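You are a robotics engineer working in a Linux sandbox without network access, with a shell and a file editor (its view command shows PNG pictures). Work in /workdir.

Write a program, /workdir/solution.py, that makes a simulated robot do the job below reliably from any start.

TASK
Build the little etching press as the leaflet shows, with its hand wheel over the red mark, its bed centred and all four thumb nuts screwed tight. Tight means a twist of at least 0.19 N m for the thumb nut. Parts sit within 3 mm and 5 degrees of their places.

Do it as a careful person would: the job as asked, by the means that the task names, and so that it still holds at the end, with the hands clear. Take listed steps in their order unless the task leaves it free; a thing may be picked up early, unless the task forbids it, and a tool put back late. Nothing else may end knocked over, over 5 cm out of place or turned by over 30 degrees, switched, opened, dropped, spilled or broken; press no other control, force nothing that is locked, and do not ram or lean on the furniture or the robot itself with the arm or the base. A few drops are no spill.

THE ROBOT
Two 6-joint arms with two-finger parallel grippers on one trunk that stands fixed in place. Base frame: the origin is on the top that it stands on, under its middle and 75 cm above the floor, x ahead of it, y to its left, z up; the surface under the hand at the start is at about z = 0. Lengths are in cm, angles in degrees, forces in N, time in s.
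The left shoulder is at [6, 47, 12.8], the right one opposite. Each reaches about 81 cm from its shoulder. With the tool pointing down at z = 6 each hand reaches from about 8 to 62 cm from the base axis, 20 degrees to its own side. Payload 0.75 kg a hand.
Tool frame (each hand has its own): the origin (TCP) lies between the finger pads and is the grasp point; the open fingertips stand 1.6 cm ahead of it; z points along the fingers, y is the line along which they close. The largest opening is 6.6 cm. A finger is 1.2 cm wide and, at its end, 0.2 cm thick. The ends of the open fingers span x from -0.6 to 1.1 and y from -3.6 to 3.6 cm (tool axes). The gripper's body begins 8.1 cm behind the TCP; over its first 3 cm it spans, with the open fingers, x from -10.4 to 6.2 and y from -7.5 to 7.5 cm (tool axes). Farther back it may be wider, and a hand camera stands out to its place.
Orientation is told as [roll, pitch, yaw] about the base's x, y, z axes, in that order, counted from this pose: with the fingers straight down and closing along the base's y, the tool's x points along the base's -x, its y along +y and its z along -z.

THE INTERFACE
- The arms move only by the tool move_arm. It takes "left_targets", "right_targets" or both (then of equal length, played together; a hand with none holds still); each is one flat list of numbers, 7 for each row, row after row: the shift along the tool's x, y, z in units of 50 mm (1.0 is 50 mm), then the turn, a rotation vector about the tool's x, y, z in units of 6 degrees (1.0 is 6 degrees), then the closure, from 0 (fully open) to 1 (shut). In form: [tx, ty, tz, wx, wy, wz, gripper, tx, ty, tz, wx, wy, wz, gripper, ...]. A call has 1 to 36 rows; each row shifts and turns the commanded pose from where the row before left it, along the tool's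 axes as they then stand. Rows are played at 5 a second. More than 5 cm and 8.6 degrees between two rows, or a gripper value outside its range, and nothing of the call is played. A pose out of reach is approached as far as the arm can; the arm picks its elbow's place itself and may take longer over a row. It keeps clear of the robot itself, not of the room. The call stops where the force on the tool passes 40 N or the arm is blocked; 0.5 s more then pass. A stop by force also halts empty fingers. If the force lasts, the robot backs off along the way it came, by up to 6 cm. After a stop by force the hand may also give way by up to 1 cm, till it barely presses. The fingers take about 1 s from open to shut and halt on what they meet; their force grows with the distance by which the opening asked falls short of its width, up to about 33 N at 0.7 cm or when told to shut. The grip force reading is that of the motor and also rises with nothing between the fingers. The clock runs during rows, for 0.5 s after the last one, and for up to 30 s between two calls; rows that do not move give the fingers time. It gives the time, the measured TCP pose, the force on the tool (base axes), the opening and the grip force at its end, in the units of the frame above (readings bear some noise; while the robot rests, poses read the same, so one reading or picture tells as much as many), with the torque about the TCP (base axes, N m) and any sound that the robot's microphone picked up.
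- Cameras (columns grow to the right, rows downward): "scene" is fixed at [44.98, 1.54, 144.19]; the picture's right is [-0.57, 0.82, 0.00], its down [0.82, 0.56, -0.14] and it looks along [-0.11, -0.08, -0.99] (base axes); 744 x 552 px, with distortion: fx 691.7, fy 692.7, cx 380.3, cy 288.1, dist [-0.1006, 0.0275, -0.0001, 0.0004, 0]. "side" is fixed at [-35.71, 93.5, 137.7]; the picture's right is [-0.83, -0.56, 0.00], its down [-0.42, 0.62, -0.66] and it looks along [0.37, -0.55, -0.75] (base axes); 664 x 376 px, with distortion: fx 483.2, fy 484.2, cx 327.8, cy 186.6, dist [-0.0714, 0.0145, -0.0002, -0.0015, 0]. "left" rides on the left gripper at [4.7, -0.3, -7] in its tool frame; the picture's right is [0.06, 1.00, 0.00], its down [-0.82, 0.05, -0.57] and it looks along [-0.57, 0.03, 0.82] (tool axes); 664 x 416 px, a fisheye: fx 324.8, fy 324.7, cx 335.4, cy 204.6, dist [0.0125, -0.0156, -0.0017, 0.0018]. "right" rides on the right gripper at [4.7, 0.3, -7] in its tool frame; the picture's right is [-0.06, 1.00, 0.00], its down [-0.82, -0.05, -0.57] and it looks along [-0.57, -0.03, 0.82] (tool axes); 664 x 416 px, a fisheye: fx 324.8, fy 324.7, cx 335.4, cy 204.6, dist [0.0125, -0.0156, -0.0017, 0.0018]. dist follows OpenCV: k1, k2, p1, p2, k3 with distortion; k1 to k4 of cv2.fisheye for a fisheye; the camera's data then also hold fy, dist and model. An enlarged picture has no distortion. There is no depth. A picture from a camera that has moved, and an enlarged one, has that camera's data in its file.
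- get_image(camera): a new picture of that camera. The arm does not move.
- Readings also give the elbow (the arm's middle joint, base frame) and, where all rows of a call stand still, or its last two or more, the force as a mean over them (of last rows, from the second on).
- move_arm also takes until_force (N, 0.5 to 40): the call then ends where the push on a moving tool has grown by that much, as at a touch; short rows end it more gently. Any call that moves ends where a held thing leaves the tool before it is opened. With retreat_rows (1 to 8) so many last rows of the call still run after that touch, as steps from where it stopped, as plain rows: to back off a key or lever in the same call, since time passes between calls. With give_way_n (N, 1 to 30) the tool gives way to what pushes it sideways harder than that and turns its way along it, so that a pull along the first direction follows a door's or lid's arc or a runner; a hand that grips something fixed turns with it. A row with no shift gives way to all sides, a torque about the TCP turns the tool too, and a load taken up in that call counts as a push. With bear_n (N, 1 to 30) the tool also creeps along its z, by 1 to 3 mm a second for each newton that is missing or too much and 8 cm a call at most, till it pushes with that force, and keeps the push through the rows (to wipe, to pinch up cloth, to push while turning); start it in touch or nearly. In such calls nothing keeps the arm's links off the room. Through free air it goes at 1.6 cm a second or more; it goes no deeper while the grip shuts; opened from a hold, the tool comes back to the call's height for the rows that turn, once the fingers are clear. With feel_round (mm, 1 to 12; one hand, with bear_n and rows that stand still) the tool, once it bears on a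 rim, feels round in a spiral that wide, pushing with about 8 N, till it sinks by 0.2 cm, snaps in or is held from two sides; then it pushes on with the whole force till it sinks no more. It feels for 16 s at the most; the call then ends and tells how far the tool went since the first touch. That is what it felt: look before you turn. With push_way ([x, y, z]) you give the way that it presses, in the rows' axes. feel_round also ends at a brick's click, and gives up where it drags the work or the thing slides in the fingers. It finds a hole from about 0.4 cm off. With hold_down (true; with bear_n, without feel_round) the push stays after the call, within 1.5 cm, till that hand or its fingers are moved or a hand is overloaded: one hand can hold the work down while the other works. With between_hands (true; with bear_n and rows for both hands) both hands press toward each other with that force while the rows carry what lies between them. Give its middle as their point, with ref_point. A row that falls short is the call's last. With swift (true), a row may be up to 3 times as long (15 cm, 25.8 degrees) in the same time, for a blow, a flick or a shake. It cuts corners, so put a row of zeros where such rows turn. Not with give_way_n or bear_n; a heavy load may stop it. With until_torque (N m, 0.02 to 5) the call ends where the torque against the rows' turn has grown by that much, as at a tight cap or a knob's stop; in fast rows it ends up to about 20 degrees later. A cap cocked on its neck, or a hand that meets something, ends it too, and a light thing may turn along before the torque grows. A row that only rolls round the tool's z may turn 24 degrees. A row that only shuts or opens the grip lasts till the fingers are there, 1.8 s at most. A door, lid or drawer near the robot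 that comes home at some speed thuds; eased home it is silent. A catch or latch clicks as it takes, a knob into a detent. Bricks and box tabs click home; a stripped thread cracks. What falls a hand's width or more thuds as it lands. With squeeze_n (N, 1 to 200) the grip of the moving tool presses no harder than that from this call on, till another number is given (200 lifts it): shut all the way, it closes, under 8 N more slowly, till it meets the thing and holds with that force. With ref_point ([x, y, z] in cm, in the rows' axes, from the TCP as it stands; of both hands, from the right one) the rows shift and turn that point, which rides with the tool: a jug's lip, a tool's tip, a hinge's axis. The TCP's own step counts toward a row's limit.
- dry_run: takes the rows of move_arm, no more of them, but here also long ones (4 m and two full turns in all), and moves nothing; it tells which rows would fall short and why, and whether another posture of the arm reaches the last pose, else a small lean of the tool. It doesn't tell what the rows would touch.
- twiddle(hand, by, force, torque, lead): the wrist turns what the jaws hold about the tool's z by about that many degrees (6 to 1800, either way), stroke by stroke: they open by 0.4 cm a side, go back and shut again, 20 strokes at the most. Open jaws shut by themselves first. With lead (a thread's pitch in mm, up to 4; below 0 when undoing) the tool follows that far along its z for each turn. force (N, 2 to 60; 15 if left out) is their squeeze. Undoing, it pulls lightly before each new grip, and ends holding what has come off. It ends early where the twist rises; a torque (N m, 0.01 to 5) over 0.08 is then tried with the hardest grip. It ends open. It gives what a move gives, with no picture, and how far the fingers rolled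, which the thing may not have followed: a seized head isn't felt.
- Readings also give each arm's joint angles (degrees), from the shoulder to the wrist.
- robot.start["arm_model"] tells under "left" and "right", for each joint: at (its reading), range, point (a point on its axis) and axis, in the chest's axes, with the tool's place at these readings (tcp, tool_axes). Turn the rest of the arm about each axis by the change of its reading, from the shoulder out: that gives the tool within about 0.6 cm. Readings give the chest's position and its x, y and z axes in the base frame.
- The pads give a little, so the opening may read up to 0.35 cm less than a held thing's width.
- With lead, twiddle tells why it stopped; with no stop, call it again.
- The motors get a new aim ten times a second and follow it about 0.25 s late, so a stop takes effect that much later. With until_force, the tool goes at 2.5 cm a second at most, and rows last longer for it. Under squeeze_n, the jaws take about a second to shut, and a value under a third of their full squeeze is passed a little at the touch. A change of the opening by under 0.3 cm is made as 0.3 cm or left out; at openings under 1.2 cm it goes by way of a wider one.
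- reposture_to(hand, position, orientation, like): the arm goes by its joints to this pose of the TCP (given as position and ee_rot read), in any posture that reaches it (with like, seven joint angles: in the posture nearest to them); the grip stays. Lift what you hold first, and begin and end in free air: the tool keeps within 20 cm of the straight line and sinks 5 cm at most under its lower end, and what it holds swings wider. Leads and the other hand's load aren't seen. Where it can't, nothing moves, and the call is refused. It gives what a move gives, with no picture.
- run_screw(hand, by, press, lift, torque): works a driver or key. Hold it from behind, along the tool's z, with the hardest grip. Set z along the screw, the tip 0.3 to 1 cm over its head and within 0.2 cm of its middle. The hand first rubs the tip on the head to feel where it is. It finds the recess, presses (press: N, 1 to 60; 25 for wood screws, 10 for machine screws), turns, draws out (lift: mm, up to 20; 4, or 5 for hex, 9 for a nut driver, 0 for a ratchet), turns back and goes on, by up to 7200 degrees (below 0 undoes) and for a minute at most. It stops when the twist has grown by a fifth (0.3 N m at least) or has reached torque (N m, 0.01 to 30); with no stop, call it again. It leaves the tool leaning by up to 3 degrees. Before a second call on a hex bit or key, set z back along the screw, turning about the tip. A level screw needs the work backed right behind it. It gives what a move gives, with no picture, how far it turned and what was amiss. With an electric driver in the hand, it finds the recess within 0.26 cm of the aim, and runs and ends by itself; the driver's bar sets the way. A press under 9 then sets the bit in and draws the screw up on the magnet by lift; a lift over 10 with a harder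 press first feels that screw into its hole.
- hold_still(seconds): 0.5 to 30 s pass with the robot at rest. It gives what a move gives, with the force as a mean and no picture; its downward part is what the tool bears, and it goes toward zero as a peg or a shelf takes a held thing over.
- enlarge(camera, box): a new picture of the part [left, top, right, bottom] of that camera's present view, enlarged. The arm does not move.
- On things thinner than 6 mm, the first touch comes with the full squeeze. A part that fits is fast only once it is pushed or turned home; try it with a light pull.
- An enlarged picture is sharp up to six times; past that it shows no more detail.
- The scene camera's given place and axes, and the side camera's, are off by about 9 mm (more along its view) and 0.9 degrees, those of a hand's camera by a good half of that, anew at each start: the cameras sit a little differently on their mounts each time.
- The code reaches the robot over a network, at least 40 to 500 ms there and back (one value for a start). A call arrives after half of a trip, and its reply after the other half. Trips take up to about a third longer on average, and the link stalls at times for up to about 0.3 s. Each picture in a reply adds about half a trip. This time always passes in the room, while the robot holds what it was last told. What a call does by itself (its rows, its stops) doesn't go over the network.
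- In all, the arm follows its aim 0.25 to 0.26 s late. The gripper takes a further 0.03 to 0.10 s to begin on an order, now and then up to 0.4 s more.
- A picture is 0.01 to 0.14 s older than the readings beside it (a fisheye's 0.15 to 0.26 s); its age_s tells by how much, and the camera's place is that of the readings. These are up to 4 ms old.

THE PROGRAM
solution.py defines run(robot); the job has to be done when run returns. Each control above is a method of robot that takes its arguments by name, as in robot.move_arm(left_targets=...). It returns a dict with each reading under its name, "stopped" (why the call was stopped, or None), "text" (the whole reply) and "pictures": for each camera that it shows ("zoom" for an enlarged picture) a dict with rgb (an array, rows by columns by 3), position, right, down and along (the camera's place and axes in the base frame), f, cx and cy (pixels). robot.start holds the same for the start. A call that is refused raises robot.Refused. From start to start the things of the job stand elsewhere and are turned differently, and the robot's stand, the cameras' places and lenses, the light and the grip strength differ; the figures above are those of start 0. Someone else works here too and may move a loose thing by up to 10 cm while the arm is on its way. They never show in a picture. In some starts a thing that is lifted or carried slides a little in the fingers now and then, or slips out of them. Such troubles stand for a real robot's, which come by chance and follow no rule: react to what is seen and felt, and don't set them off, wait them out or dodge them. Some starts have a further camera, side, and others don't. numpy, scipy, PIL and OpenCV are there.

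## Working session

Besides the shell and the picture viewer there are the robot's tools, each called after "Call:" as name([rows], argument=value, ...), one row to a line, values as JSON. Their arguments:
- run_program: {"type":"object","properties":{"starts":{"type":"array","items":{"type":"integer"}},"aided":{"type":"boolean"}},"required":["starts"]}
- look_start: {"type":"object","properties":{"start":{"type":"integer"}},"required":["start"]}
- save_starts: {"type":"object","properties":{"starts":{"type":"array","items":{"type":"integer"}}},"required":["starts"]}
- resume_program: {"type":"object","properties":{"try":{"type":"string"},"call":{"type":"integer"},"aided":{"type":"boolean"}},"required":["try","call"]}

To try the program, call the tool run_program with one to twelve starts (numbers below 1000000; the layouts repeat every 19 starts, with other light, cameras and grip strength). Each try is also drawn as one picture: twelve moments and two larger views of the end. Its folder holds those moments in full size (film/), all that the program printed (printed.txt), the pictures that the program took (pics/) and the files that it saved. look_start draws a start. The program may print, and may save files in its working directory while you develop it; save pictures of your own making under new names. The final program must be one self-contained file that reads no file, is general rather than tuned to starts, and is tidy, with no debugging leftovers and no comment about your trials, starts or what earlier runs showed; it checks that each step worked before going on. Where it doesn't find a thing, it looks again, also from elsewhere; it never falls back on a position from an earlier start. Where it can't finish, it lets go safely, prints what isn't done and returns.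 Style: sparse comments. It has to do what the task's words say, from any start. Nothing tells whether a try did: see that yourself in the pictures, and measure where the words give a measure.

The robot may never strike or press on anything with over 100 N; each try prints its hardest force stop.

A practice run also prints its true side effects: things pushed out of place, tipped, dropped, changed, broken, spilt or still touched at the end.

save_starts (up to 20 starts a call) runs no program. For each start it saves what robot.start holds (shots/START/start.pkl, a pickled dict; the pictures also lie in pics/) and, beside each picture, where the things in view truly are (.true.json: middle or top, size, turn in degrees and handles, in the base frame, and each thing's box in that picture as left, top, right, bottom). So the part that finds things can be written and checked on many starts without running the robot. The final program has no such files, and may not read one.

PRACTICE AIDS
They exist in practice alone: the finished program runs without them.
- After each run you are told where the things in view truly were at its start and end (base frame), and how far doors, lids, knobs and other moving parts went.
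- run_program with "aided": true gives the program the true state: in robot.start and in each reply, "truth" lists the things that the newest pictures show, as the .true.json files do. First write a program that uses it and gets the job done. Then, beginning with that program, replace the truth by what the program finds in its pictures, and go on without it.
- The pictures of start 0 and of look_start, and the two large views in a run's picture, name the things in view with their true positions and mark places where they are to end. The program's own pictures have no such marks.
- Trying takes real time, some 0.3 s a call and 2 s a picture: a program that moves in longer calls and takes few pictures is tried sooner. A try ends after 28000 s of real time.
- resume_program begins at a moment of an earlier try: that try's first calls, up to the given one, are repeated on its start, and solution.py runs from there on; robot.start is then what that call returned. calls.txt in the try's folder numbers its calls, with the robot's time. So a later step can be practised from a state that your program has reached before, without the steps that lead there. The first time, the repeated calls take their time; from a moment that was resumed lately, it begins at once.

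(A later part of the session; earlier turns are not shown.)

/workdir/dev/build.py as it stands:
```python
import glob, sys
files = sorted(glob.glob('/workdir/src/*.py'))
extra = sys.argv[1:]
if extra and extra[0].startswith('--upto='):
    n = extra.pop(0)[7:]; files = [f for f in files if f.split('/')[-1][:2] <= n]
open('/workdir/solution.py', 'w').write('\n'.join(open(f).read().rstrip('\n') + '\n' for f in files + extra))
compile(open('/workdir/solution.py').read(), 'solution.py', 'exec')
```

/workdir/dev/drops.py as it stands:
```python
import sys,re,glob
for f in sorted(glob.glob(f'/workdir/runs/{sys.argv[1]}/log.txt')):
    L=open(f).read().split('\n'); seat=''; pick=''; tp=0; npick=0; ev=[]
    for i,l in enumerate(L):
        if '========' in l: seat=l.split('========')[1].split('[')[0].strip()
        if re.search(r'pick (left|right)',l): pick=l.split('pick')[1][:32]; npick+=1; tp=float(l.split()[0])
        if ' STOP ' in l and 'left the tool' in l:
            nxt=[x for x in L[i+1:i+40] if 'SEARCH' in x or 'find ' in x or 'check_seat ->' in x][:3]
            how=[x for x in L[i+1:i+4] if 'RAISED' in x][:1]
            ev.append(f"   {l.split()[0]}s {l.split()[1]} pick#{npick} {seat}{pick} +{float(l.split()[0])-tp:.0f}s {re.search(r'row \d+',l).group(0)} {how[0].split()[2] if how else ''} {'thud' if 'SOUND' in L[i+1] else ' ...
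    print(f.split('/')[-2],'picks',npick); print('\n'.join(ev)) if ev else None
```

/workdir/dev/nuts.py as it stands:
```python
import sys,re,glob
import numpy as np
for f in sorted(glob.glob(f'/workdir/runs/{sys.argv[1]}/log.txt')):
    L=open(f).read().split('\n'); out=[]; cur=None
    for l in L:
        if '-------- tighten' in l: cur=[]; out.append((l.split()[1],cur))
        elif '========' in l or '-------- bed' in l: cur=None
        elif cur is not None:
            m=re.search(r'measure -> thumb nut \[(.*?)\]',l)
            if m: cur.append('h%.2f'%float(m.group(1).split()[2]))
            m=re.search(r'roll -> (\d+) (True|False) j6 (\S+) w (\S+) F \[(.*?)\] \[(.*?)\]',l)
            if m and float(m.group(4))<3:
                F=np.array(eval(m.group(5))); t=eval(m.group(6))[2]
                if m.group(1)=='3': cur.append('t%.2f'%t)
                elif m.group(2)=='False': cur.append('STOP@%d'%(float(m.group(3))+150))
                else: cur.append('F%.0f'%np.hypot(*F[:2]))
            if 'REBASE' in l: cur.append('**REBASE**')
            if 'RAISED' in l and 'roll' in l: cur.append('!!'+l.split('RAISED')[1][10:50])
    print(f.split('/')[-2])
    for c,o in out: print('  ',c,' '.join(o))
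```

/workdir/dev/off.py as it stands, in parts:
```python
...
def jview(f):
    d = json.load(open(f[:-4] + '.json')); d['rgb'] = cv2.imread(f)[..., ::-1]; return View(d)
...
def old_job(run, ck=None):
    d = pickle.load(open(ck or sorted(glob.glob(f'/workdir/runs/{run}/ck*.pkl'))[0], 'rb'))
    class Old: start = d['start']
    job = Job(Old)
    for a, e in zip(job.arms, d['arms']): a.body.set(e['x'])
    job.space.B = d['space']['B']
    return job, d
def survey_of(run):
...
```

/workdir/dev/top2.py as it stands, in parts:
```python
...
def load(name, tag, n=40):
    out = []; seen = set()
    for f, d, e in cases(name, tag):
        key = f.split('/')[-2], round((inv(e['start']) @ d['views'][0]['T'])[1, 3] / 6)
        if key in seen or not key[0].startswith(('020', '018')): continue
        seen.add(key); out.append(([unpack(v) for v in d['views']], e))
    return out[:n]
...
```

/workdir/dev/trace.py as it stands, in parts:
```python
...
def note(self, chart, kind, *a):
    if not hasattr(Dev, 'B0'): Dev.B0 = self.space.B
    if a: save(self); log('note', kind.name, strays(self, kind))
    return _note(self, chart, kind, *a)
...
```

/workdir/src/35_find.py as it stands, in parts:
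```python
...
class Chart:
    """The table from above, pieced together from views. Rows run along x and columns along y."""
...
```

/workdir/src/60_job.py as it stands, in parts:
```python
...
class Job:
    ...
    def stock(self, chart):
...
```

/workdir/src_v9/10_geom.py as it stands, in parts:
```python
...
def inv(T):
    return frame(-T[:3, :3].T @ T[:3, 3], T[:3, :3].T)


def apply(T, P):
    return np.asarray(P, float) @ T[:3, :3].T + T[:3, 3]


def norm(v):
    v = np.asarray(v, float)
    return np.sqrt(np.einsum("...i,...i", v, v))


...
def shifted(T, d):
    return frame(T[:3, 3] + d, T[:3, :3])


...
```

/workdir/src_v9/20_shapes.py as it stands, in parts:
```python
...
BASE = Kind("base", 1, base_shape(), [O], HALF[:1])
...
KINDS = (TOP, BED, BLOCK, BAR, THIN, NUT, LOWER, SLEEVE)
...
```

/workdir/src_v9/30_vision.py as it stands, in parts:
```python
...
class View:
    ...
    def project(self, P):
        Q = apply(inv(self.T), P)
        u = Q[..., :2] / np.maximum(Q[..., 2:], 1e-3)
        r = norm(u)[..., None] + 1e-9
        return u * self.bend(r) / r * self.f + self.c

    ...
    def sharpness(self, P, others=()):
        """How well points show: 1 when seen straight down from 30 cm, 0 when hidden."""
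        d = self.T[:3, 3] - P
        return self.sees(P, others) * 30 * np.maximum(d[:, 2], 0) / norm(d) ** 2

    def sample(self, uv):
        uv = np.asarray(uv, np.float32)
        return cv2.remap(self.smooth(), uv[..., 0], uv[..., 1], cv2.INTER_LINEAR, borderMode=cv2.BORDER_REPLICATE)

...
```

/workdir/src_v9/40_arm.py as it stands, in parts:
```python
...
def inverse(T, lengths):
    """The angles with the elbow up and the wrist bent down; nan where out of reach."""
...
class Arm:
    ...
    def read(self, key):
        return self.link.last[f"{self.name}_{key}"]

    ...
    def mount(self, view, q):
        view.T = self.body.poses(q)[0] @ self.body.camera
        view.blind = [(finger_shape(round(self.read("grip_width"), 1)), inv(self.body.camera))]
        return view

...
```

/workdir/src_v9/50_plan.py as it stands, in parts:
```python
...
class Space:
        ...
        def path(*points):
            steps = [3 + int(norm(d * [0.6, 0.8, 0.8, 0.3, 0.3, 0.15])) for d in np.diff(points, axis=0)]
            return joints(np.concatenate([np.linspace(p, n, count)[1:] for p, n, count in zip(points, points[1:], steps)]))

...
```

```bash
cd /workdir && sed -i "s/    if a: save(self); log('note'/    if hasattr(Dev, 'n0'): save(self); log('note'/" dev/trace.py && cat > dev/st1.py <<'E'
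exec(open('/workdir/dev/off.py').read())
for run in sys.argv[1:]:
    job,views,truth=survey_of(run); sp=job.space; t=time.time(); doubts=[]
    def sides(point): doubts.append(point.round(0)); return iter(())
    job.sides=sides
    job.stock(Chart(views))
    d=pickle.load(open(sorted(glob.glob(f'/workdir/runs/{run}/ck*.pkl'))[0],'rb'))
    old=[(n,T) for n,T,*_ in d['things']]
    new=[(t.kind.name,t.T[:3,3].round(1)) for t in sp.things if not any(n==t.kind.name and norm((T-t.T)[:3,3])<.5 for n,T in old)]
    gone=[(n,T[:3,3].round(1)) for n,T in old if not any(n==t.kind.name and norm((T-t.T)[:3,3])<.5 for t in sp.things)]
    print(run,len(sp.things),'new',new,'gone',gone,'doubts',doubts,f'{time.time()-t:.0f}s',flush=True)
E
export OMP_NUM_THREADS=1 OPENBLAS_NUM_THREADS=1; (timeout 570 python3 dev/st1.py 028_start163 028_start159 028_start156 028_start167 026_start127 028_start162 028_start160 > /tmp/a.txt 2>&1 &  timeout 570 python3 dev/st1.py 025_start106 028_start170 028_start155 028_start168 028_start166 026_start123 026_start126 > /tmp/b.txt 2>&1; wait); cat /tmp/a.txt /tmp/b.txt | cut -c1-250
```

```text
028_start163 17 new [('bearing block', array([50.4,  4.6,  2.3]))] gone [('top roller', array([ 39.9, -36. ,   3.9])), ('thumb nut', array([ 33.6, -51.3,   0.8]))] doubts [array([ 40., -36.,   4.]), array([ 40., -36.,   3.]), array([ 34., -51.,   1.]
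028_start159 18 new [] gone [('bearing block', array([17.7,  5.3,  1.5]))] doubts [array([18.,  5.,  2.])] 70s
028_start156 18 new [] gone [('thumb nut', array([18.2, -6.6,  0.8]))] doubts [array([18., -7.,  1.])] 56s
028_start167 19 new [] gone [] doubts [] 47s
026_start127 16 new [] gone [('top roller', array([ 35.2, -30. ,   3.9])), ('sleeve', array([ 13.8, -37. ,   0.7])), ('sleeve', array([ 14. , -22.3,   0.7]))] doubts [array([ 35., -30.,   4.]), array([ 36., -30.,   3.]), array([ 14., -37.,   1.]), ar
028_start162 19 new [] gone [] doubts [] 39s
028_start160 19 new [] gone [] doubts [] 45s
025_start106 18 new [] gone [('bed', array([ 22.7, -29.4,   1.4]))] doubts [array([ 23., -29.,   1.])] 78s
028_start170 19 new [] gone [] doubts [] 62s
028_start155 18 new [] gone [('sleeve', array([ 20.4, -32.8,   0.9]))] doubts [array([ 20., -33.,   1.]), array([23., -2.,  3.]), array([25., 39.,  3.])] 47s
Traceback (most recent call last):
  File "/workdir/dev/st1.py", line 3, in <module>
    job,views,truth=survey_of(run); sp=job.space; t=time.time(); doubts=[]
                    ~~~~~~~~~^^^^^
  File "<string>", line 57, in survey_of
  File "/workdir/src/40_arm.py", line 243, in mount
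    view.T = self.body.poses(q)[0] @ self.body.camera
             ~~~~~~~~~~~~~~~^^^
  File "/workdir/src/40_arm.py", line 69, in poses
    return self.foot @ forward(Q + self.zero, self.lengths)
                       ~~~~~~~^^^^^^^^^^^^^^^^^^^^^^^^^^^^^
  File "/workdir/src/40_arm.py", line 12, in forward
    hand = fore * Rotation.from_euler("XYX", Q[:, 3:], degrees=True)
           ~~~~~^~~~~~~~~~~~~~~~~~~~~~~~~~~~~~~~~~~~~~~~~~~~~~~~~~~~
  File "scipy/spatial/transform/_rotation.pyx", line 2692, in scipy.spatial.transform._rotation.Rotation.__mul__
  File "scipy/spatial/transform/_rotation.pyx", line 870, in scipy.spatial.transform._rotation.Rotation.__init__
ValueError: Found zero norm quaternions in `quat`.
```

```bash
cd /workdir && export OMP_NUM_THREADS=1 OPENBLAS_NUM_THREADS=1; sed 's#/workdir/src/#/workdir/src_v9/#' dev/off.py > /tmp/off9.py; sed 's#/workdir/dev/off.py#/tmp/off9.py#' dev/st1.py > /tmp/st9.py; (timeout 570 python3 /tmp/st9.py 028_start163 028_start159 > /tmp/a.txt 2>&1 &  timeout 570 python3 /tmp/st9.py 026_start127 025_start106 > /tmp/b.txt 2>&1; wait); cat /tmp/a.txt /tmp/b.txt | cut -c1-300; for r in 026_start127 028_start159 025_start106 028_start156; do echo $r; grep -m3 -n "DOUBTFUL" runs/$r/log.txt | cut -c1-120; done; grep -n "find " dev/trace.py | cut -c1-330
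```

```text
028_start163 16 new [] gone [('top roller', array([ 39.9, -36. ,   3.9])), ('thumb nut', array([ 33.6, -51.3,   0.8]))] doubts [array([ 40., -36.,   4.]), array([ 40., -36.,   3.]), array([ 34., -51.,   1.])] 89s
028_start159 18 new [] gone [('bearing block', array([17.7,  5.3,  1.5]))] doubts [array([18.,  5.,  2.])] 69s
026_start127 16 new [] gone [('top roller', array([ 35.2, -30. ,   3.9])), ('sleeve', array([ 13.8, -37. ,   0.7])), ('sleeve', array([ 14. , -22.3,   0.7]))] doubts [array([ 35., -30.,   4.]), array([ 36., -30.,   3.]), array([ 14., -37.,   1.]), array([ 14., -22.,   1.]), array([31., 39.,  2.]), a
025_start106 18 new [] gone [('bed', array([ 22.7, -29.4,   1.4]))] doubts [array([ 23., -29.,   1.])] 77s
026_start127
34:   195 c108  recognise -> True DOUBTFUL [ 14.   -22.35   0.7 ] yaw0 tilt0.0 TRUE [ 0.  -0.1  0. ] t0
028_start159
025_start106
714:  1020 c623    recognise -> True DOUBTFUL [26.38  7.05  1.7 ] yaw-167 tilt90.0 TRUE [-0.3 -0.2 -0. ] t90
028_start156
138:_find = Chart.find
148:Chart.find = find
```

```bash
cd /workdir && python3 dev/build.py dev/trace.py; cp -r src src_v10; python3 dev/drops.py '028*' | cut -c1-190; for r in runs/028*; do echo "$r blocked $(grep -c BLOCKED $r/log.txt) missed $(grep -c MISSED $r/log.txt) notseated $(grep -c 'NOT SEATED' $r/log.txt) search $(grep -c 'search SEARCH' $r/log.txt) raised $(grep -c RAISED $r/log.txt) rebase $(grep -c REBASE $r/log.txt) ease $(grep -c EASE $r/log.txt) aside $(grep -c ASIDE $r/log.txt)"; done; python3 dev/nuts.py '028*' | awk '{ if ($1 ~ /^c/) print "   ", $1, $(NF-3), $(NF-2), $(NF-1), $NF, NF; else print }' | paste -sd' ' | sed 's/028_/\n028_/g' | cut -c1-220
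```

```text
028_start155 picks 26
028_start156 picks 29
   989s c576 pick#18 bridge bar left (27.4,32.7,1.2) l2 e120 r0 +29s row 21 go  -> search SEARCH  [12.21 -0.11 0. ] ; find  next 0.38 | 0.70 [13.11 0.16 0.5 ] yaw60 tilt0.0
   1031s c599 pick#19 bridge bar right (13.0,0.3,0.5) l2 e63 r0. +12s row 6 glide  -> search SEARCH  [13.24 0.23 0. ] ; find  next 0.35 | 0.71 [13.35 0.48 0.48] yaw60 tilt0.0 | 0.3
   1135s c650 pick#21 bridge bar left (25.3,25.6,1.3) l10 e125 r +10s row 5 glide  -> search SEARCH  [24.84 25.97 0. ] ; find  next 0.42 | 0.75 [25.04 25.72 1.3 ] yaw155 tilt0.0 | 0
   1175s c673 pick#22 bridge bar left (25.0,25.7,1.3) l9 e100 r0 +13s row 1 go  -> search SEARCH  [25.81 25. 0. ] ; find  next 0.39 | 0.81 [28.7 22.77 1.3 ] yaw135 tilt0.0 | 0.
   1209s c694 pick#23 bridge bar left (28.7,22.7,1.3) l9 e115 r0 +11s row 6 glide  -> search SEARCH  [28.2 23.17 0. ] ; find  next 0.31 | 0.75 [27.1 24.38 1.31] yaw127 tilt0.0
028_start159 picks 22
028_start160 picks 25
028_start162 picks 23
028_start163 picks 17
   306s c168 pick#3 bearing block left (25.3,15.7,2.3) l9 e91 r0. +12s row 6 glide  -> search SEARCH  [26.02 14.99 0. ] ; find  next 0.41 | 0.55 [25.69 15.53 2.29] yaw142 tilt0.0
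028_start166 picks 25
028_start167 picks 25
028_start168 picks 28
   1109s c631 pick#18 bridge bar left (34.9,44.2,0.4) l2 e114 r0 +19s row 21 go  -> search SEARCH  [13.53 0.06 0. ] ; find  next 0.46 | 0.74 [13.46 0.47 0.43] yaw1 tilt5.3 | 0.42
   2084s c1195 pick#24 thumb nut right (2.9,-22.4,0.9) l0 e123 r +10s row 6 glide  -> search SEARCH  [ 2.84 -22.3 0. ] ; find  next 0.00 | 0.54 [ 5.16 -22.86 1.24] yaw-91 tilt90.0
028_start170 picks 25
runs/028_start155 blocked 3 missed 0 notseated 1 search 0 raised 0 rebase 2 ease 0 aside 0
runs/028_start156 blocked 0 missed 1 notseated 0 search 5 raised 8 rebase 2 ease 0 aside 0
runs/028_start159 blocked 1 missed 0 notseated 0 search 1 raised 0 rebase 2 ease 0 aside 0
runs/028_start160 blocked 1 missed 1 notseated 0 search 1 raised 0 rebase 2 ease 0 aside 0
runs/028_start162 blocked 0 missed 0 notseated 0 search 0 raised 0 rebase 2 ease 0 aside 0
runs/028_start163 blocked 1 missed 0 notseated 0 search 2 raised 3 rebase 2 ease 0 aside 0
runs/028_start166 blocked 0 missed 1 notseated 0 search 1 raised 0 rebase 2 ease 0 aside 0
runs/028_start167 blocked 0 missed 0 notseated 1 search 0 raised 0 rebase 2 ease 0 aside 0
runs/028_start168 blocked 3 missed 1 notseated 1 search 4 raised 3 rebase 2 ease 0 aside 0
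runs/028_start170 blocked 2 missed 0 notseated 0 search 0 raised 0 rebase 2 ease 0 aside 0

028_start155     c712 t0.32 t0.35 t0.41 h-0.02 26     c866 t0.37 t0.36 t0.39 h-0.04 28     c998 t0.16 t0.26 t0.38 h-0.02 34     c1170 t0.34 t0.34 t0.41 h-0.04 26 
028_start156     c757 t0.25 t0.37 t0.44 h-0.02 33     c891 t0.27 t0.35 t0.38 h-0.02 25     c1017 t0.32 t0.32 t0.39 h-0.01 26     c1157 t0.19 t0.26 t0.42 h0.00 34 
028_start159     c664 t0.34 t0.33 t0.39 h-0.02 27     c821 t0.31 t0.32 t0.42 h-0.02 28     c955 t0.30 t0.37 t0.38 h-0.01 27     c1113 t0.30 t0.37 t0.40 h-0.02 25 
028_start160     c716 t0.26 t0.31 t0.39 h-0.02 26     c855 t0.36 t0.36 t0.40 h-0.03 29     c988 t0.33 t0.36 t0.38 h-0.01 27     c1141 t0.26 t0.32 t0.38 h-0.01 26 
028_start162     c646 t0.36 t0.36 t0.40 h-0.03 30     c783 t0.32 t0.24 t0.41 h-0.02 54     c948 t0.29 t0.35 t0.39 h-0.02 27     c1108 t0.32 t0.36 t0.38 h-0.04 30 
028_start163 
028_start166     c702 t0.32 t0.23 t0.43 h-0.03 28     c828 t0.37 t0.35 t0.43 h-0.01 34     c968 t0.35 t0.37 t0.43 h-0.03 27     c1114 t0.33 t0.37 t0.40 h-0.03 26 
028_start167     c660 t0.35 t0.33 t0.43 h-0.04 27     c810 t0.30 t0.31 t0.39 h-0.02 26     c938 t0.25 t0.31 t0.38 h-0.01 24     c1132 t0.31 t0.35 t0.42 h-0.01 25 
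028_start168     c937 t0.27 t0.33 t0.38 h-0.02 26     c1074 t0.37 t0.35 t0.46 h-0.03 28     c1251 t0.33 t0.35 t0.42 h-0.02 26     c1403 t0.28 t0.36 t0.44 h-0.01 26 
028_start170     c705 t0.33 t0.34 t0.42 h-0.00 28     c839 t0.31 t0.18 t0.41 h-0.01 33     c1022 t0.31 t0.32 t0.40 h-0.01 25     c1155 t0.37 t0.37 t0.44 h-0.01 26
```

```bash
cd /workdir && grep -n -E "fill =|pick |insert ->|MISSED|NOT SEATED|SEARCH|FOUND|RAISED|put_down|DOUBTFUL|recognise -> False|find " runs/028_start168/log.txt | grep -v "pick -> ok" | sed -n 12,200p | cut -c1-150 | grep -v "insert -> in" | tail -75
```

```text
338:   644 c343    find sleeve  next 0.61 | 0.65 [ 14.26 -13.24   0.7 ] yaw-0 tilt0.0
339:   644 c343   search -> FOUND True
344:   662 c348   pick right (14.2,-13.2,0.7) l0 e102 r0.00 o3.2
378:   695 c369  fill ======== sleeve [-3.   5.   3.7] cpu164 MB350
383:   704 c374   pick right (45.5,-10.1,1.5) l0 e45 r0.00 o3.2
416:   734 c394  fill ======== sleeve [ 3.  -5.   3.7] cpu170 MB350
421:   748 c400   pick right (20.5,-51.6,0.7) l9 e133 r0.05 o3.2
455:   784 c421  fill ======== sleeve [3.  5.  3.7] cpu174 MB350
460:   792 c426   pick right (17.5,-40.0,0.7) l18 e130 r0.11 o3.2
482:   816 c441   insert -> BLOCKED
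497:   826 c450   insert -> BLOCKED
525:   856 c468   insert -> BLOCKED
554:   882 c485  fill ======== bed [0.  0.  4.4] cpu177 MB350
559:   894 c490   pick right (33.0,-21.3,1.4) l0 e97 r0.00 o6.6
604:   941 c526  fill ======== bearing block [ 0.  -5.   5.9] cpu180 MB350
610:   948 c531   pick right (32.7,12.1,2.3) l27 e49 r0.00 o3.4
653:   987 c559  fill ======== bearing block [0.  5.  5.9] cpu183 MB350
659:  1001 c565   pick left (27.0,21.5,2.3) l9 e112 r0.00 o3.4
698:  1034 c590  fill ======== top roller [0.  0.  6.7] cpu185 MB350
703:  1048 c596   pick right (39.5,-35.0,3.8) l0 e100 r0.00 o4.6
737:  1078 c618  fill ======== bridge bar [ 0.  -5.   7.9] cpu188 MB350
742:  1090 c624   pick left (34.9,44.2,0.4) l2 e114 r0.02 o3.4
752:  1109 c631    go RAISED Stopped('stopped in row 21 (left hand): the held thing left the tool; the commanded pose is now the measured one')
757:  1115 c635   search SEARCH bridge bar [13.53  0.06  0.  ]
760:  1126 c642    find bridge bar  next 0.46 | 0.74 [13.46  0.47  0.43] yaw1 tilt5.3 | 0.42 [13.09 -0.91  0.97] yaw1 tilt80.2 | 0.33 [21.1   8.78  0.
761:  1126 c642    find bridge bar FALLEN next 0.66 | 0.35 [26.34 -3.48  8.82] yaw7 tilt18.5 | 0.31 [26.61 -7.72  7.73] yaw-1 tilt89.9
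764:  1154 c648    recognise -> False DOUBTFUL [13.09 -0.91  0.97] yaw1 tilt80.2
766:  1160 c653    recognise -> False DOUBTFUL [13.09 -0.91  0.97] yaw1 tilt80.2
769:  1177 c659    recognise -> False DOUBTFUL [21.1   8.78  0.9 ] yaw90 tilt88.9
771:  1188 c664    recognise -> False DOUBTFUL [21.1   8.78  0.9 ] yaw90 tilt88.9
774:  1199 c670    recognise -> False DOUBTFUL [26.34 -3.48  8.82] yaw7 tilt18.5
776:  1205 c675    recognise -> False DOUBTFUL [26.34 -3.48  8.82] yaw7 tilt18.5
779:  1211 c680    recognise -> False DOUBTFUL [26.61 -7.72  7.73] yaw-1 tilt89.9
781:  1217 c685    recognise -> False DOUBTFUL [26.61 -7.72  7.73] yaw-1 tilt89.9
782:  1217 c685   search -> FOUND True
787:  1225 c690   pick right (13.5,0.5,0.4) l3 e63 r0.00 o3.4
818:  1256 c710  fill ======== bridge bar [0.  5.  7.9] cpu222 MB350
819:  1256 c710   search SEARCH bridge bar None
822:  1305 c739    find bridge bar  next 0.31
823:  1305 c739    find bridge bar FALLEN next 0.56 | 0.48 [22.11 -8.96  2.97] yaw89 tilt91.2
826:  1345 c745    recognise -> False DOUBTFUL [22.11 -8.96  2.97] yaw89 tilt91.2
828:  1352 c750    recognise -> False DOUBTFUL [22.11 -8.96  2.97] yaw89 tilt91.2
831:  1396 c778    find bridge bar  next 0.47 | 0.40 [21.1  11.44  0.83] yaw90 tilt91.8
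832:  1396 c778    find bridge bar FALLEN next 0.40 | 0.35 [38.08 -9.95  7.67] yaw-0 tilt92.1 | 0.30 [38.06 -8.58  8.41] yaw0 tilt20.4 | 0.29 [21.96 -
835:  1439 c784    recognise -> False DOUBTFUL [21.1  11.44  0.83] yaw90 tilt91.8
837:  1450 c789    recognise -> False DOUBTFUL [21.1  11.44  0.83] yaw90 tilt91.8
840:  1463 c795    recognise -> False DOUBTFUL [38.08 -9.95  7.67] yaw-0 tilt92.1
842:  1468 c800    recognise -> False DOUBTFUL [38.08 -9.95  7.67] yaw-0 tilt92.1
845:  1476 c805    recognise -> False DOUBTFUL [38.06 -8.58  8.41] yaw0 tilt20.4
847:  1482 c810    recognise -> False DOUBTFUL [38.06 -8.58  8.41] yaw0 tilt20.4
850:  1492 c815    recognise -> False DOUBTFUL [21.96 -4.48  1.52] yaw90 tilt90.9
852:  1502 c820    recognise -> False DOUBTFUL [21.96 -4.48  1.52] yaw90 tilt90.9
855:  1549 c849    find bridge bar  next 0.32 | 0.60 [27.07 26.52  1.29] yaw0 tilt0.0
856:  1549 c849   search -> FOUND True
861:  1561 c854   pick left (27.0,26.5,1.3) l9 e105 r0.08 o3.4
897:  1616 c887   check_seat -> NOT SEATED [-0.09  0.08  0.95]
902:  1631 c893   pick right (32.4,-1.4,10.9) l10 e44 r0.00 o3.4
935:  1656 c915  fill ======== thumb nut [-3.   -5.   10.05] cpu313 MB358
940:  1665 c920   pick right (32.5,-29.5,1.6) l0 e108 r0.00 o4.0
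1073:  1861 c1049  fill ======== thumb nut [-3.    5.   10.05] cpu320 MB358
1078:  1872 c1054   pick right (34.8,-47.3,1.6) l0 e114 r0.00 o4.0
1213:  2065 c1185  fill ======== thumb nut [ 3.   -5.   10.05] cpu328 MB358
1218:  2074 c1190   pick right (2.9,-22.4,0.9) l0 e123 r0.00 o4.0
1224:  2084 c1195     glide RAISED Stopped('stopped in row 6 (right hand): the held thing left the tool; the commanded pose is now the measured one')
1225:  2084 c1195    pick RAISED Stopped('stopped in row 6 (right hand): the held thing left the tool; the commanded pose is now the measured one')
1230:  2089 c1199   search SEARCH thumb nut [  2.84 -22.3    0.  ]
1233:  2100 c1206    find thumb nut  next 0.00 | 0.54 [  5.16 -22.86   1.24] yaw-91 tilt90.0
1234:  2100 c1206   search -> FOUND True
1239:  2110 c1211   pick right (31.2,-56.8,0.8) l9 e126 r0.00 o4.0
1251:  2132 c1222   put_down right (14.0,0.0,0.8) l9 e80 r0.00 o3.3
1264:  2145 c1232   pick right (14.0,-0.1,0.8) l0 e71 r0.00 o4.0
1390:  2334 c1355  fill ======== thumb nut [ 3.    5.   10.05] cpu343 MB358
1395:  2345 c1360   pick right (5.2,-22.8,1.2) l45 e120 r0.11 o4.0
1409:  2367 c1371   put_down right (14.0,-6.0,0.8) l45 e115 r0.00 o3.3
1422:  2384 c1381   pick right (14.1,-6.0,0.8) l0 e87 r0.00 o4.0
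```

```bash
cd /workdir && grep -n "find " runs/028_start168/log.txt | head -10 | cut -c1-230; ls runs/028_start168/chart*; python3 - <<'E'
import cv2,glob,numpy as np
f=sorted(glob.glob('/workdir/runs/028_start168/chart*.jpg'))
ims=[cv2.imread(g)[:330,:400] for g in f if any(k in g for k in ('010','0739','0849'))]
cv2.imwrite('/workdir/pics/m.png',np.hstack(ims))
E
```

```text
23:   175 c102  find top roller  next 0.00 | 0.60 [ 39.46 -35.02   3.9 ] yaw0 tilt0.0
24:   175 c102  find bed  next 0.76 | 0.77 [ 32.99 -21.29   1.39] yaw-0 tilt0.0 | 0.37 [ 18.55 -30.79   0.96] yaw90 tilt8.1
25:   175 c102  find bearing block  next 0.33 | 0.69 [27.04 21.51  2.27] yaw0 tilt0.0 | 0.68 [24.95 14.69  2.27] yaw39 tilt0.1 | 0.65 [45.3  20.19  2.28] yaw98 tilt0.0 | 0.65 [32.7  12.09  2.29] yaw80 tilt0.0
26:   175 c102  find bridge bar  next 0.28 | 0.63 [34.89 44.25  0.48] yaw95 tilt0.0
27:   175 c102  find bridge bar FALLEN next 0.45 | 0.33 [ 34.43 -18.8    3.84] yaw-0 tilt89.4
33:   221 c113  find thin roller  next 0.00 | 0.60 [41.55 26.98  1.97] yaw0 tilt0.0 | 0.56 [35.53 26.99  1.99] yaw1 tilt0.0
34:   221 c113  find thumb nut  next 0.00 | 0.70 [ 31.27 -56.8    0.83] yaw0 tilt0.0 | 0.67 [  2.98 -22.39   0.85] yaw1 tilt0.0 | 0.67 [ 32.55 -29.49   1.62] yaw-2 tilt0.0 | 0.65 [ 34.79 -47.34   1.64] yaw-1 tilt0.0
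35:   221 c113  find lower roller  next 0.29 | 0.53 [37.69 11.94  2.63] yaw-0 tilt0.0
36:   221 c113  find sleeve  next 0.62 | 0.69 [ 20.5  -51.63   0.69] yaw-0 tilt0.0 | 0.67 [ 45.55 -10.17   1.51] yaw-0 tilt0.0 | 0.67 [ 17.79 -19.51   0.7 ] yaw-0 tilt0.0 | 0.67 [ 17.52 -40.03   0.71] yaw-0 tilt0.0 | 0.49 [30.41 2
338:   644 c343    find sleeve  next 0.61 | 0.65 [ 14.26 -13.24   0.7 ] yaw-0 tilt0.0
runs/028_start168/chart0102.jpg
runs/028_start168/chart0113.jpg
runs/028_start168/chart0343.jpg
runs/028_start168/chart0642.jpg
runs/028_start168/chart0739.jpg
runs/028_start168/chart0778.jpg
runs/028_start168/chart0849.jpg
runs/028_start168/chart1206.jpg
```

View /workdir/pics/m.png

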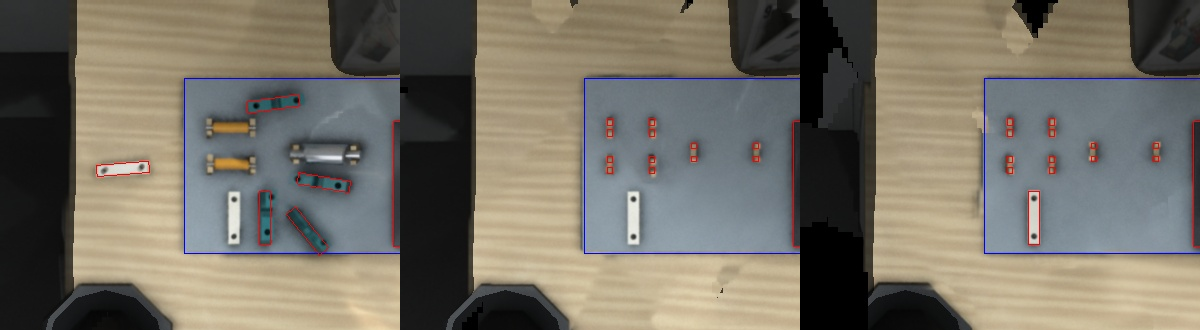

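```bash
cd /workdir && sed -n 1,118p src/30_vision.py; grep -n "BAR\b\|bar" src/20_shapes.py | cut -c1-200
```

```text
# ---------------------------------------------------------------- pictures

def ramp(x, lo, hi):
    return np.clip((x - lo) / (hi - lo), 0, 1)


def tone(rgb):
    return np.sqrt(rgb + 6) * 10


def slopes(image):
    """The squared gradient times the cosine and the sine of twice its direction, and alone."""
    gx, gy = (np.atleast_3d(cv2.Sobel(image, cv2.CV_32F, *d, scale=1 / 8)) for d in ((1, 0), (0, 1)))
    xx, yy, xy = (np.einsum("ijk,ijk->ij", a, b) for a, b in ((gx, gx), (gy, gy), (gx, gy)))
    return xx - yy, 2 * xy, xx + yy


def likeness(rgb, colour):
    """How well pixels match a colour, from 0 to 1."""
    r, g, b = (rgb[..., i] + 4 for i in range(3))
    if colour == "teal":
        return ramp(np.minimum(g, 1.15 * b) / r, 1.15, 1.42)
    if colour == "red":
        return ramp(r / np.maximum(g, b), 1.9, 2.6)
    if colour == "gold":
        glare = ramp(g / r, 0.915, 0.945) * ramp(g / b, 1.1, 1.22) * ramp(g, 215, 230)
        return np.maximum(ramp(r / b + ramp(g, 205, 255), 2.1, 2.9) * ramp(g / r, 0.38, 0.48) * ramp(r, 25, 45), glare)
    if colour == "wood":
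        return ramp(r / b, 1.2, 1.4) * ramp(b / r, 0.36, 0.46) * ramp(g / r, 0.6, 0.68)
    if colour == "cream":
        return ramp(b / r, 0.6, 0.68) * ramp(r / b + 0.1 * ramp(g, 235, 255), 0.98, 1.04) * ramp(g, 95, 135)
    if colour == "dark":
        return ramp(-np.maximum(r, np.maximum(g, b)), -125, -95)
    return np.ones_like(r)


class View:
    """A picture with its camera's pose (x right, y down, z along)."""

    def __init__(self, picture):
        self.rgb = np.asarray(picture["rgb"])
        axes = np.array([picture["right"], picture["down"], picture["along"]], float).T
        self.T = frame(picture["position"], Rotation.from_matrix(axes).as_matrix())
        self.f = np.array([picture["f"], picture.get("fy", picture["f"])])
        self.c = np.array([picture["cx"], picture["cy"]])
        self.dist = picture.get("dist")
        self.fisheye = picture.get("model") == "fisheye"
        self.size = np.array(self.rgb.shape[1::-1])
        self.blind = []    # shapes that hide things from this camera, with their poses in its frame

    @functools.lru_cache(5)
    def smooth(self):
        return cv2.GaussianBlur(self.rgb.astype(np.float32), (0, 0), 0.8)

    def bend(self, r):
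        k = self.dist
        if self.fisheye:
            t = np.arctan(r)
            return t * (1 + k[0] * t ** 2 + k[1] * t ** 4 + k[2] * t ** 6 + k[3] * t ** 8)
        return r if k is None else r * (1 + k[0] * r ** 2 + k[1] * r ** 4)

    def project(self, P):
        Q = apply(inv(self.T), P)
        u = Q[..., :2] / np.maximum(Q[..., 2:], 1e-3)
        r = norm(u)[..., None] + 1e-9
        return u * self.bend(r) / r * self.f + self.c

    def rays(self, uv):
        u = (np.asarray(uv, float) - self.c) / self.f
        r = norm(u)[..., None] + 1e-9
        table = np.tan(np.linspace(0, 1.3 if self.fisheye else 1.1, 600))
        u = u / r * np.interp(r, self.bend(table), table)
        return unit(np.concatenate([u, np.ones_like(r)], -1)) @ self.T[:3, :3].T

    def ground(self, uv, z):
        ray = self.rays(uv)
        return self.T[:3, 3] + ray * ((z - self.T[2, 3]) / np.minimum(ray[..., 2:], -0.02))

    def covers(self, P, border=4):
        uv = self.project(P)
        ahead = unit(P - self.T[:3, 3]) @ self.T[:3, 2] > 0.55
        return ahead & (uv > border).all(-1) & (uv < self.size - 1 - border).all(-1)

    def sees(self, P, others=()):
        seen = self.covers(P)
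        for shape, T in [(shape, self.T @ T) for shape, T in self.blind] + list(others):
            back = inv(T)
            seen[seen] = ~shape.hides(apply(back, self.T[:3, 3]), apply(back, P[seen]), 0.06)
        return seen

    def sharpness(self, P, others=()):
        """How well points show: 1 when seen straight down from 30 cm, 0 when hidden."""
        d = self.T[:3, 3] - P
        return self.sees(P, others) * 30 * np.maximum(d[:, 2], 0) / norm(d) ** 2

    def sample(self, uv):
        uv = np.asarray(uv, np.float32)
        return cv2.remap(self.smooth(), uv[..., 0], uv[..., 1], cv2.INTER_LINEAR, borderMode=cv2.BORDER_REPLICATE)

    @functools.lru_cache(14)
    def edge_maps(self, colour):
        """For eight directions, how near an edge of that colour is, in cells of 1, 2, 4 ... 32 pixels."""
        cos, sin, power = slopes(tone(self.smooth()))
        weight = power / (power + (2.5 + 2 * np.sqrt(np.median(power[::3, ::3]))) ** 2)
        weight *= 25 + 230 * cv2.dilate(likeness(self.smooth(), colour), np.ones((5, 5)))
        cos, sin = cos / (power + 1e-6), sin / (power + 1e-6)
        layers = [(weight * ramp(cv2.addWeighted(cos, np.cos(a), sin, np.sin(a), 0), 0.55, 0.9)).astype(np.uint8)
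                  for a in np.arange(8) * np.pi / 4]
        levels, cell = [], np.ones((2, 2))
        for level in range(6):
            levels.append(np.array([cv2.GaussianBlur(cv2.dilate(m, cell) if level else m, (0, 0), 0.9) for m in layers]))
            layers = [cv2.dilate(m, cell, anchor=(0, 0))[::2, ::2] for m in layers]
        return levels


class Trace:
    """The edges of a shape that one view shows, and how they move in the picture with the shape's pose and swell."""
57:def bar_shape():
173:BAR = Kind("bridge bar", 2, bar_shape(), [O, 90 * X, 90 * Y], HALF + [R @ rot(180 * X) for R in HALF],
185:KINDS = (TOP, BED, BLOCK, BAR, THIN, NUT, LOWER, SLEEVE)
217:            *(Seat(BAR, 0, y, 7.9) for y in (-5, 5)),
```

```bash
cd /workdir && sed -n 1,135p src/20_shapes.py | cut -c1-170 | grep -v "^$" | sed -n 1,125p
```

```text
# ---------------------------------------------------------------- the kit and the gripper
COLOURS = ("steel", "teal", "red", "gold", "cream", "dark", "wood")
MAT, PLATE = 0.8, 2.0    # heights over the table
POST_TOP, NUT_SEAT = 10.38, 9.25
TIP, OPEN = 1.6, 6.6
PAD = 0.35    # the middle of the pads along the tool's x
def base_shape():
    s = Shape(0.4)
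    s.box((-9.93, -7.43, -1.2), (9.93, 7.43, -0.03))
    x, y, r = 9.78, 7.28, 0.19
    s.lines([(x, y, -r), (-x, y, -r), (-x, -y, -r), (x, -y, -r), (x, y, -r)], "dark", r=r, spacing=0.6)
    for a, b in itertools.product((-1, 1), repeat=2):
        foot = np.array([3 * a, 5 * b, 0])
        s.drum(foot, foot + Z * (POST_TOP - 0.1), 0.393)
        s.line(foot + Z * 0.3, foot + Z * (POST_TOP - 0.2), "steel", 0.393)
        s.ring(foot + Z * POST_TOP, Z, 0.3, "steel", 12)
        x, top, floor = 7.5 * a, 4.02, 2.72
        s.box((x - 1.2, 3 * b, 0), (x + 1.2, 3.8 * b, floor))
        for k in (-1, 1):
            s.box((x + 0.335 * k, 3 * b, 0), (x + 1.2 * k, 3.8 * b, top))
            s.line((x + 1.2 * k, 3 * b, top), (x + 1.2 * k, 3.8 * b, top), "dark")
            for y in (3 * b, 3.8 * b):
                s.lines([(x + 1.2 * k, y, 0), (x + 1.2 * k, y, top), (x + 0.535 * k, y, top)], "dark")
                s.lines([(x, y, floor), (x + 0.335 * k, y, floor), (x + 0.335 * k, y, top - 0.2)], "dark")
    for colour, x0, x1, y0, y1 in (("red", -2.015, 2.015, -7.305, -6.275), ("gold", -9.7, -8.285, -2.505, 2.505)):
        s.lines([(x, y, 0.02) for x, y in ((x0, y0), (x1, y0), (x1, y1), (x0, y1), (x0, y0))], colour, spacing=0.2)
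    return s
def notch_shape():
    """A bearing block with no edges but the two across its top."""
    s = Shape()
    s.solid(corners((-4.2, -0.9, -1.5), (4.2, 0.9, 0.2)), "teal")
    for a in (-1, 1):
        s.solid(corners((0.65 * a, -0.9, -1.5), (4.2 * a, 0.9, 1.5)), "teal")
        s.line((0.66 * a, -0.88, 1.35), (0.66 * a, 0.88, 1.35), "teal")
    return s
def block_shape():
    s = notch_shape()
    for a in (-1, 1):
        for z in (-1.485, 1.485):
            s.line((4.185 * a, -0.88, z), (4.185 * a, 0.88, z), "teal")
            s.ring((3 * a, 0, z), Z, 0.49, "teal")
        for y in (-0.885, 0.885):
            s.lines([(0, y, -1.485), (4.185 * a, y, -1.485), (4.185 * a, y, 1.485), (0.85 * a, y, 1.485)], "teal")
            s.line((0.65 * a, y, 0.5), (0.65 * a, y, 1.3), "teal")
            s.line((0, y, 0.2), (0.35 * a, y, 0.2), "teal")
    return s
def bar_shape():
    s = Shape()
    s.box((-4.2, -0.9, -0.5), (4.2, 0.9, 0.5), "cream")
    for a, b in itertools.product((-1, 1), repeat=2):
        s.ring((3 * a, 0, 0.5 * b), Z, 0.48, "cream")
    return s
def bed_shape():
    s = Shape(0.4)
    s.box((-10, -2.9, -0.6), (10, 2.9, 0.6), "cream")
    return s
def sleeve_shape():
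    s = Shape(0.15)
    s.drum(-0.7 * Z, 0.7 * Z, 0.8, "steel", n=28)
    for z in (-0.7, 0.7):
        s.ring(z * Z, Z, 0.45, "steel")
    return s
def nut_shape():
    s = Shape(0.15, spin=10)
    s.solid(np.r_[circle(-0.15 * Z, Z, 1.25, 12)[0], circle(0.85 * Z, Z, 1.25, 12)[0]], "gold")
    s.drum(-0.85 * Z, -0.15 * Z, 0.8, "gold", ends=(0,))
    for rim, hole in ((-0.15, -0.85), (0.85, 0.85)):
        s.lines(circle(rim * Z, Z, 1.25, 12)[0][np.arange(13) % 12], "gold")
        s.ring(hole * Z, Z, 0.43, "gold")
    return s
def wheel_shape():
    s, r, rim = Shape(), 2.8, 0.25
    s.solid(np.concatenate([circle(-y * Y, Y, r - inset, 12)[0] for y, inset in ((7.9, 0.18), (8.08, 0), (9.02, 0), (9.2, 0.18))]), "red")
    s.line(-8.15 * Y, -8.95 * Y, "red", r)
    for y, face in ((8.15, 7.9), (8.95, 9.2)):
        s.ring(-face * Y, Y, 2.2, "red", 30)
        for side in (rim, -rim):
            s.add(*circle(-y * Y, Y, r - rim, 36), side, "red")
    return s
def roller_shape(r, half, axle, end, colour, wheel=False):
    s = Shape()
    s.drum(-half * Y, half * Y, r, colour, 0.2)
    s.drum(half * Y, end * Y, axle, "steel", ends=(1,), n=12)
    s.drum(-half * Y, -(7.9 if wheel else end) * Y, axle, "steel", ends=() if wheel else (1,), n=12)
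    return s.include(wheel_shape()) if wheel else s
def cradle_shape(gap, y, height):
    s = Shape(0.14)
    for a, b in itertools.product((-1, 1), repeat=2):
        y0, y1 = (y - 0.4) * b, (y + 0.4) * b
        s.solid(corners((gap * a, y0, -height), (1.4 * a, y1, 0.3)), "wood")
        s.lines([((gap + 0.2) * a, y0, 0.3), (1.4 * a, y0, 0.3), (1.4 * a, y1, 0.3), ((gap + 0.2) * a, y1, 0.3)], "wood")
    return s
@functools.lru_cache(None)
def finger_shape(opening):
    s = Shape()
    sections = ((TIP, -0.2, 0.9, 0, 0.2), (-4, -2, 2.2, 0.45, 2.4), (-5, -2.4, 2.8, 0.5, 2.5), (-7.7, -2, 2.4, 0.4, 2.6))
    for k in (-1, 1):
        s.solid(np.array([(x, k * (opening / 2 + y), z) for z, x0, x1, y0, y1 in sections for x in (x0, x1) for y in (y0, y1)]))
    return s
@functools.lru_cache(None)
def hand_shape(opening):
    s = Shape().include(finger_shape(opening))
    s.box((-2.1, -7.6, -10.4), (2.5, 7.6, -7.6))
    s.box((4, -1.3, -9.3), (6.4, 1.3, -6.7))
    s.box((-10.6, -2.4, -15.3), (-3, 2.4, -10))
    s.box((-3.4, -3.4, -23), (3.4, 3.4, -9.3))
    return s
```

```bash
cd /workdir && sed -n 222,258p src/40_arm.py; grep -n "COLOURS" src/*.py | head -3; grep -n "class Link" -A28 src/40_arm.py
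```

```text
            if (np.abs(apply(T, points) - apply(self.pose, points)) < np.multiply(within, 1 + 0.06 * i)).all():
                return
            self.trim()
            self.glide(T)
            if self.presses or norm(T[:3, 3] - self.pose[:3, 3]) > 0.85:
                raise Stopped("something is in the way")

    def lower(self, T, points, speed):
        """Goes down to T. Returns whether the points that ride with the tool came down with it."""
        self.trim()
        self.glide(T, speed)
        return not self.presses and (apply(self.pose, points) - apply(T, points)).mean(0)[2] < 0.5

    def grip(self, opening, **options):
        if self.order is None:
            self.anchor()
        self.closure = float(np.clip(1 - opening / OPEN, 0, 1))
        self.play([self.aim], **options)
        return self.read("grip_width")

    def mount(self, view, q):
        view.T = self.body.poses(q)[0] @ self.body.camera
        view.blind = [(finger_shape(round(self.read("grip_width"), 1)), inv(self.body.camera))]
        return view

    def look(self, box=None):
        view = self.link.picture(self.name, box)
        view.q = self.q
        return self.mount(view, self.q)

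    def study(self, points):
        """A whole picture, and one enlarged round the points."""
        view = self.look()
        uv = np.clip(view.project(points), 0, view.size)
        half = np.clip(0.55 * np.ptp(uv, axis=0).max() + 25, 70, 170)
        middle = np.clip((uv.min(0) + uv.max(0)) / 2, half, view.size - half)
        return [view, self.look([*(middle - half), *(middle + half)])]
src/10_geom.py:117:        rows = np.c_[P, np.broadcast_to(T, P.shape), np.full(len(P), r), np.full(len(P), COLOURS.index(colour))]
src/20_shapes.py:4:COLOURS = ("steel", "teal", "red", "gold", "cream", "dark", "wood")
src/30_vision.py:148:            maps = self.view.edge_maps(COLOURS[colour])[level]
33:class Link:
34-    """The robot, with its newest readings."""
35-
36-    def __init__(self, robot):
37-        self.robot, self.last, self.still = robot, dict(robot.start), True
38-
39-    def call(self, control, **arguments):
40-        reply = getattr(self.robot, control)(**arguments)
41-        self.last.update(reply)
42-        self.still = control in ("hold_still", "get_image", "enlarge")
43-        return reply
44-
45-    def picture(self, camera, box=None):
46-        if not self.still:
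47-            self.call("hold_still", seconds=0.5)
48-        if box is None:
49-            return View(self.call("get_image", camera=camera)["pictures"][camera])
50-        return View(self.call("enlarge", camera=camera, box=[int(round(v)) for v in box])["pictures"]["zoom"])
51-
52-
53-class Body:
54-    """An arm's true geometry: how its joints' zeros, its foot and its camera differ from what is read."""
55-
56-    DOUBT = np.r_[0.7, 0.7, 0.7, 2, 2, 1.5, 1, 1, 0.2, 0.3, 0.3, 0.4, 0.4, 0.7, 0.35, 0.35, 0.35, 4, 4, 8]
57-
58-    def __init__(self, shoulder, lengths, camera):
59-        self.shoulder, self.lengths, self.stated = shoulder, lengths, camera
60-        self.sightings, self.agreed = [], 0
61-        self.set(np.zeros(20))
```

```bash
cd /workdir && cat > dev/col1.py <<'E'
exec(open('/workdir/dev/off.py').read())
out={}
for run in sorted(os.path.basename(p) for g in sys.argv[2:] for p in glob.glob(f'/workdir/runs/{g}')):
    try:
        job,d=old_job(run)
    except Exception as e: continue
    if d['n']>170: continue
    n=sum('get_image' in l for l in open(f'/workdir/runs/{run}/calls.txt').readlines()[:d['n']])
    B=job.space.B; K={k.name:k for k in KINDS}
    pts={'mat':[apply(B,(x,y,-1.2)) for x in (-6,-2,2,6) for y in (-9.3,9.3)],'table':[np.array([x,y,0.]) for x in (8,11,14) for y in (-18,-12,12,18)],
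         'plate':[apply(B,(x,y,0)) for x in (-5,0,5) for y in (-1.5,0,1.5)],'mark':[apply(B,(x,-6.8,0)) for x in (-1,0,1)]}
    placed=[(BASE.shape,B)]+[(K[nm].shape,T) for nm,T,*_ in d['things']]
    for nm,T,*_ in d['things']:
        if nm=='bridge bar' and abs(T[2,2])>.9: pts.setdefault('bar',[]).extend(apply(T,(x,0,0))+.5*Z for x in (-1.5,0,1.5))
        if nm=='bed': pts.setdefault('bed',[]).extend(apply(T,(x,y,0))+.6*Z for x in (-7,0,7) for y in (-1.5,1.5))
        if nm=='bearing block' and T[2,2]>.9: pts.setdefault('block',[]).extend(apply(T,(x,0,1.5)) for x in (-1.7,1.7))
        if nm=='thumb nut' and abs(T[2,2])>.9: pts.setdefault('nut',[]).extend(T[:3,3]+(.85*Z+.85*a) for a in (X,-X,Y,-Y))
    res={}
    for f in [f for f in sorted(glob.glob(f'/workdir/runs/{run}/pics/*.png'), key=lambda f: int(os.path.basename(f).split('_')[0])) if '/000_' not in f][:n]:
        v=jview(f); arm=job.arms['right' in f]
        q=inverse(shifted(v.T @ inv(arm.body.stated), -arm.shoulder), arm.lengths)[0]
        if not np.isfinite(q).all(): continue
        arm.mount(v,q)
        for k,P in pts.items():
            P=np.array(P); ok=v.sharpness(P+.1*Z,placed[:1])>.5
            if ok.any(): res.setdefault((arm.name,k),[]).extend(v.sample(v.project(P[ok])[None])[0])
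    out[run]={k:np.array(v) for k,v in res.items()}
pickle.dump(out,open(sys.argv[1],'wb'))
E
export OMP_NUM_THREADS=1 OPENBLAS_NUM_THREADS=1; (timeout 570 python3 dev/col1.py /tmp/c1.pkl '028*' '026*' '025*' '023*' & timeout 570 python3 dev/col1.py /tmp/c2.pkl '022*' '021*' '020*' '018*'; wait) 2>&1 | tail -5
cat > dev/col2.py <<'E'
import pickle,numpy as np
np.set_printoptions(precision=2,suppress=True,linewidth=200)
D={**pickle.load(open('/tmp/c1.pkl','rb')),**pickle.load(open('/tmp/c2.pkl','rb'))}
print(len(D))
rows={}
for run,res in D.items():
    for (cam,k),v in res.items():
        if len(v)>=4 and (cam,'mat') in res:
            v=v+4; m=res[cam,'mat']+4
            f=lambda v:np.array([np.median(v[:,0]/v[:,2]),np.median(v[:,1]/v[:,0]),np.median(v[:,1])])
            rows.setdefault(k,[]).append(np.r_[f(v),f(v)/f(m)])
for k,r in rows.items():
    r=np.array(r); print(k,len(r))
    for name,i in (('r/b',0),('g/r',1),('g',2)): print('   ',name,np.percentile(r[:,i],[0,5,25,50,75,95,100]),' /mat',np.percentile(r[:,i+3],[0,5,25,50,75,95,100]))
E
python3 dev/col2.py
```

```text
80
mat 160
    r/b [0.86 0.9  0.96 1.   1.04 1.1  1.21]  /mat [1. 1. 1. 1. 1. 1. 1.]
    g/r [0.91 0.97 1.   1.03 1.04 1.08 1.11]  /mat [1. 1. 1. 1. 1. 1. 1.]
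    g [104.92 110.17 122.3  132.89 141.93 160.62 175.18]  /mat [1. 1. 1. 1. 1. 1. 1.]
plate 160
    r/b [0.89 0.94 1.01 1.04 1.09 1.16 1.27]  /mat [1.02 1.03 1.04 1.05 1.05 1.07 1.08]
    g/r [0.87 0.93 0.96 0.98 1.   1.04 1.08]  /mat [0.94 0.95 0.95 0.96 0.96 0.97 0.97]
    g [ 49.73  53.62  59.49  64.13  70.14  81.87 101.45]  /mat [0.41 0.43 0.46 0.48 0.52 0.58 0.66]
mark 160
    r/b [2.75 3.63 3.99 4.36 4.77 5.35 5.8 ]  /mat [3.15 3.65 4.07 4.43 4.73 5.17 5.45]
    g/r [0.23 0.24 0.25 0.27 0.29 0.31 0.37]  /mat [0.23 0.23 0.25 0.26 0.28 0.3  0.34]
    g [40.18 45.42 51.12 53.9  58.71 68.61 83.86]  /mat [0.34 0.36 0.39 0.41 0.44 0.48 0.56]
bed 160
    r/b [1.03 1.08 1.15 1.21 1.26 1.36 1.46]  /mat [1.01 1.1  1.19 1.23 1.25 1.26 1.27]
    g/r [0.86 0.9  0.94 0.95 0.98 1.   1.03]  /mat [0.91 0.91 0.92 0.93 0.94 0.97 1.  ]
    g [174.21 187.2  205.84 224.53 236.03 257.52 258.77]  /mat [1.4  1.5  1.61 1.66 1.74 1.84 1.93]
block 151
    r/b [0.41 0.44 0.47 0.51 0.56 0.64 0.7 ]  /mat [0.45 0.46 0.48 0.51 0.54 0.64 0.7 ]
    g/r [1.49 1.6  1.89 2.03 2.17 2.28 2.4 ]  /mat [1.44 1.57 1.86 1.97 2.1  2.2  2.26]
    g [ 91.24 102.46 114.66 122.45 133.24 152.74 167.63]  /mat [0.73 0.82 0.87 0.92 0.99 1.1  1.2 ]
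nut 120
    r/b [3.24 3.65 3.88 4.16 4.45 4.96 5.76]  /mat [3.65 3.84 4.02 4.21 4.31 4.6  4.88]
    g/r [0.65 0.7  0.72 0.74 0.76 0.79 0.81]  /mat [0.7  0.71 0.72 0.72 0.73 0.74 0.75]
    g [ 58.89  68.86  83.09  95.31 106.94 127.28 142.36]  /mat [0.44 0.52 0.62 0.71 0.81 1.   1.09]
table 160
    r/b [1.35 1.41 1.5  1.56 1.62 1.73 1.86]  /mat [1.44 1.51 1.55 1.57 1.59 1.61 1.64]
    g/r [0.77 0.81 0.84 0.85 0.88 0.9  0.93]  /mat [0.82 0.82 0.83 0.83 0.84 0.85 0.89]
    g [145.13 153.   165.5  180.58 193.08 207.85 240.64]  /mat [1.19 1.21 1.29 1.34 1.43 1.52 1.78]
bar 80
    r/b [1.03 1.08 1.12 1.17 1.22 1.31 1.37]  /mat [1.04 1.08 1.16 1.19 1.21 1.23 1.24]
    g/r [0.87 0.91 0.94 0.96 0.98 1.   1.03]  /mat [0.91 0.91 0.92 0.93 0.95 0.98 0.99]
    g [193.2  200.4  215.   224.94 238.25 255.56 258.74]  /mat [1.47 1.55 1.65 1.73 1.82 1.95 2.08]
```

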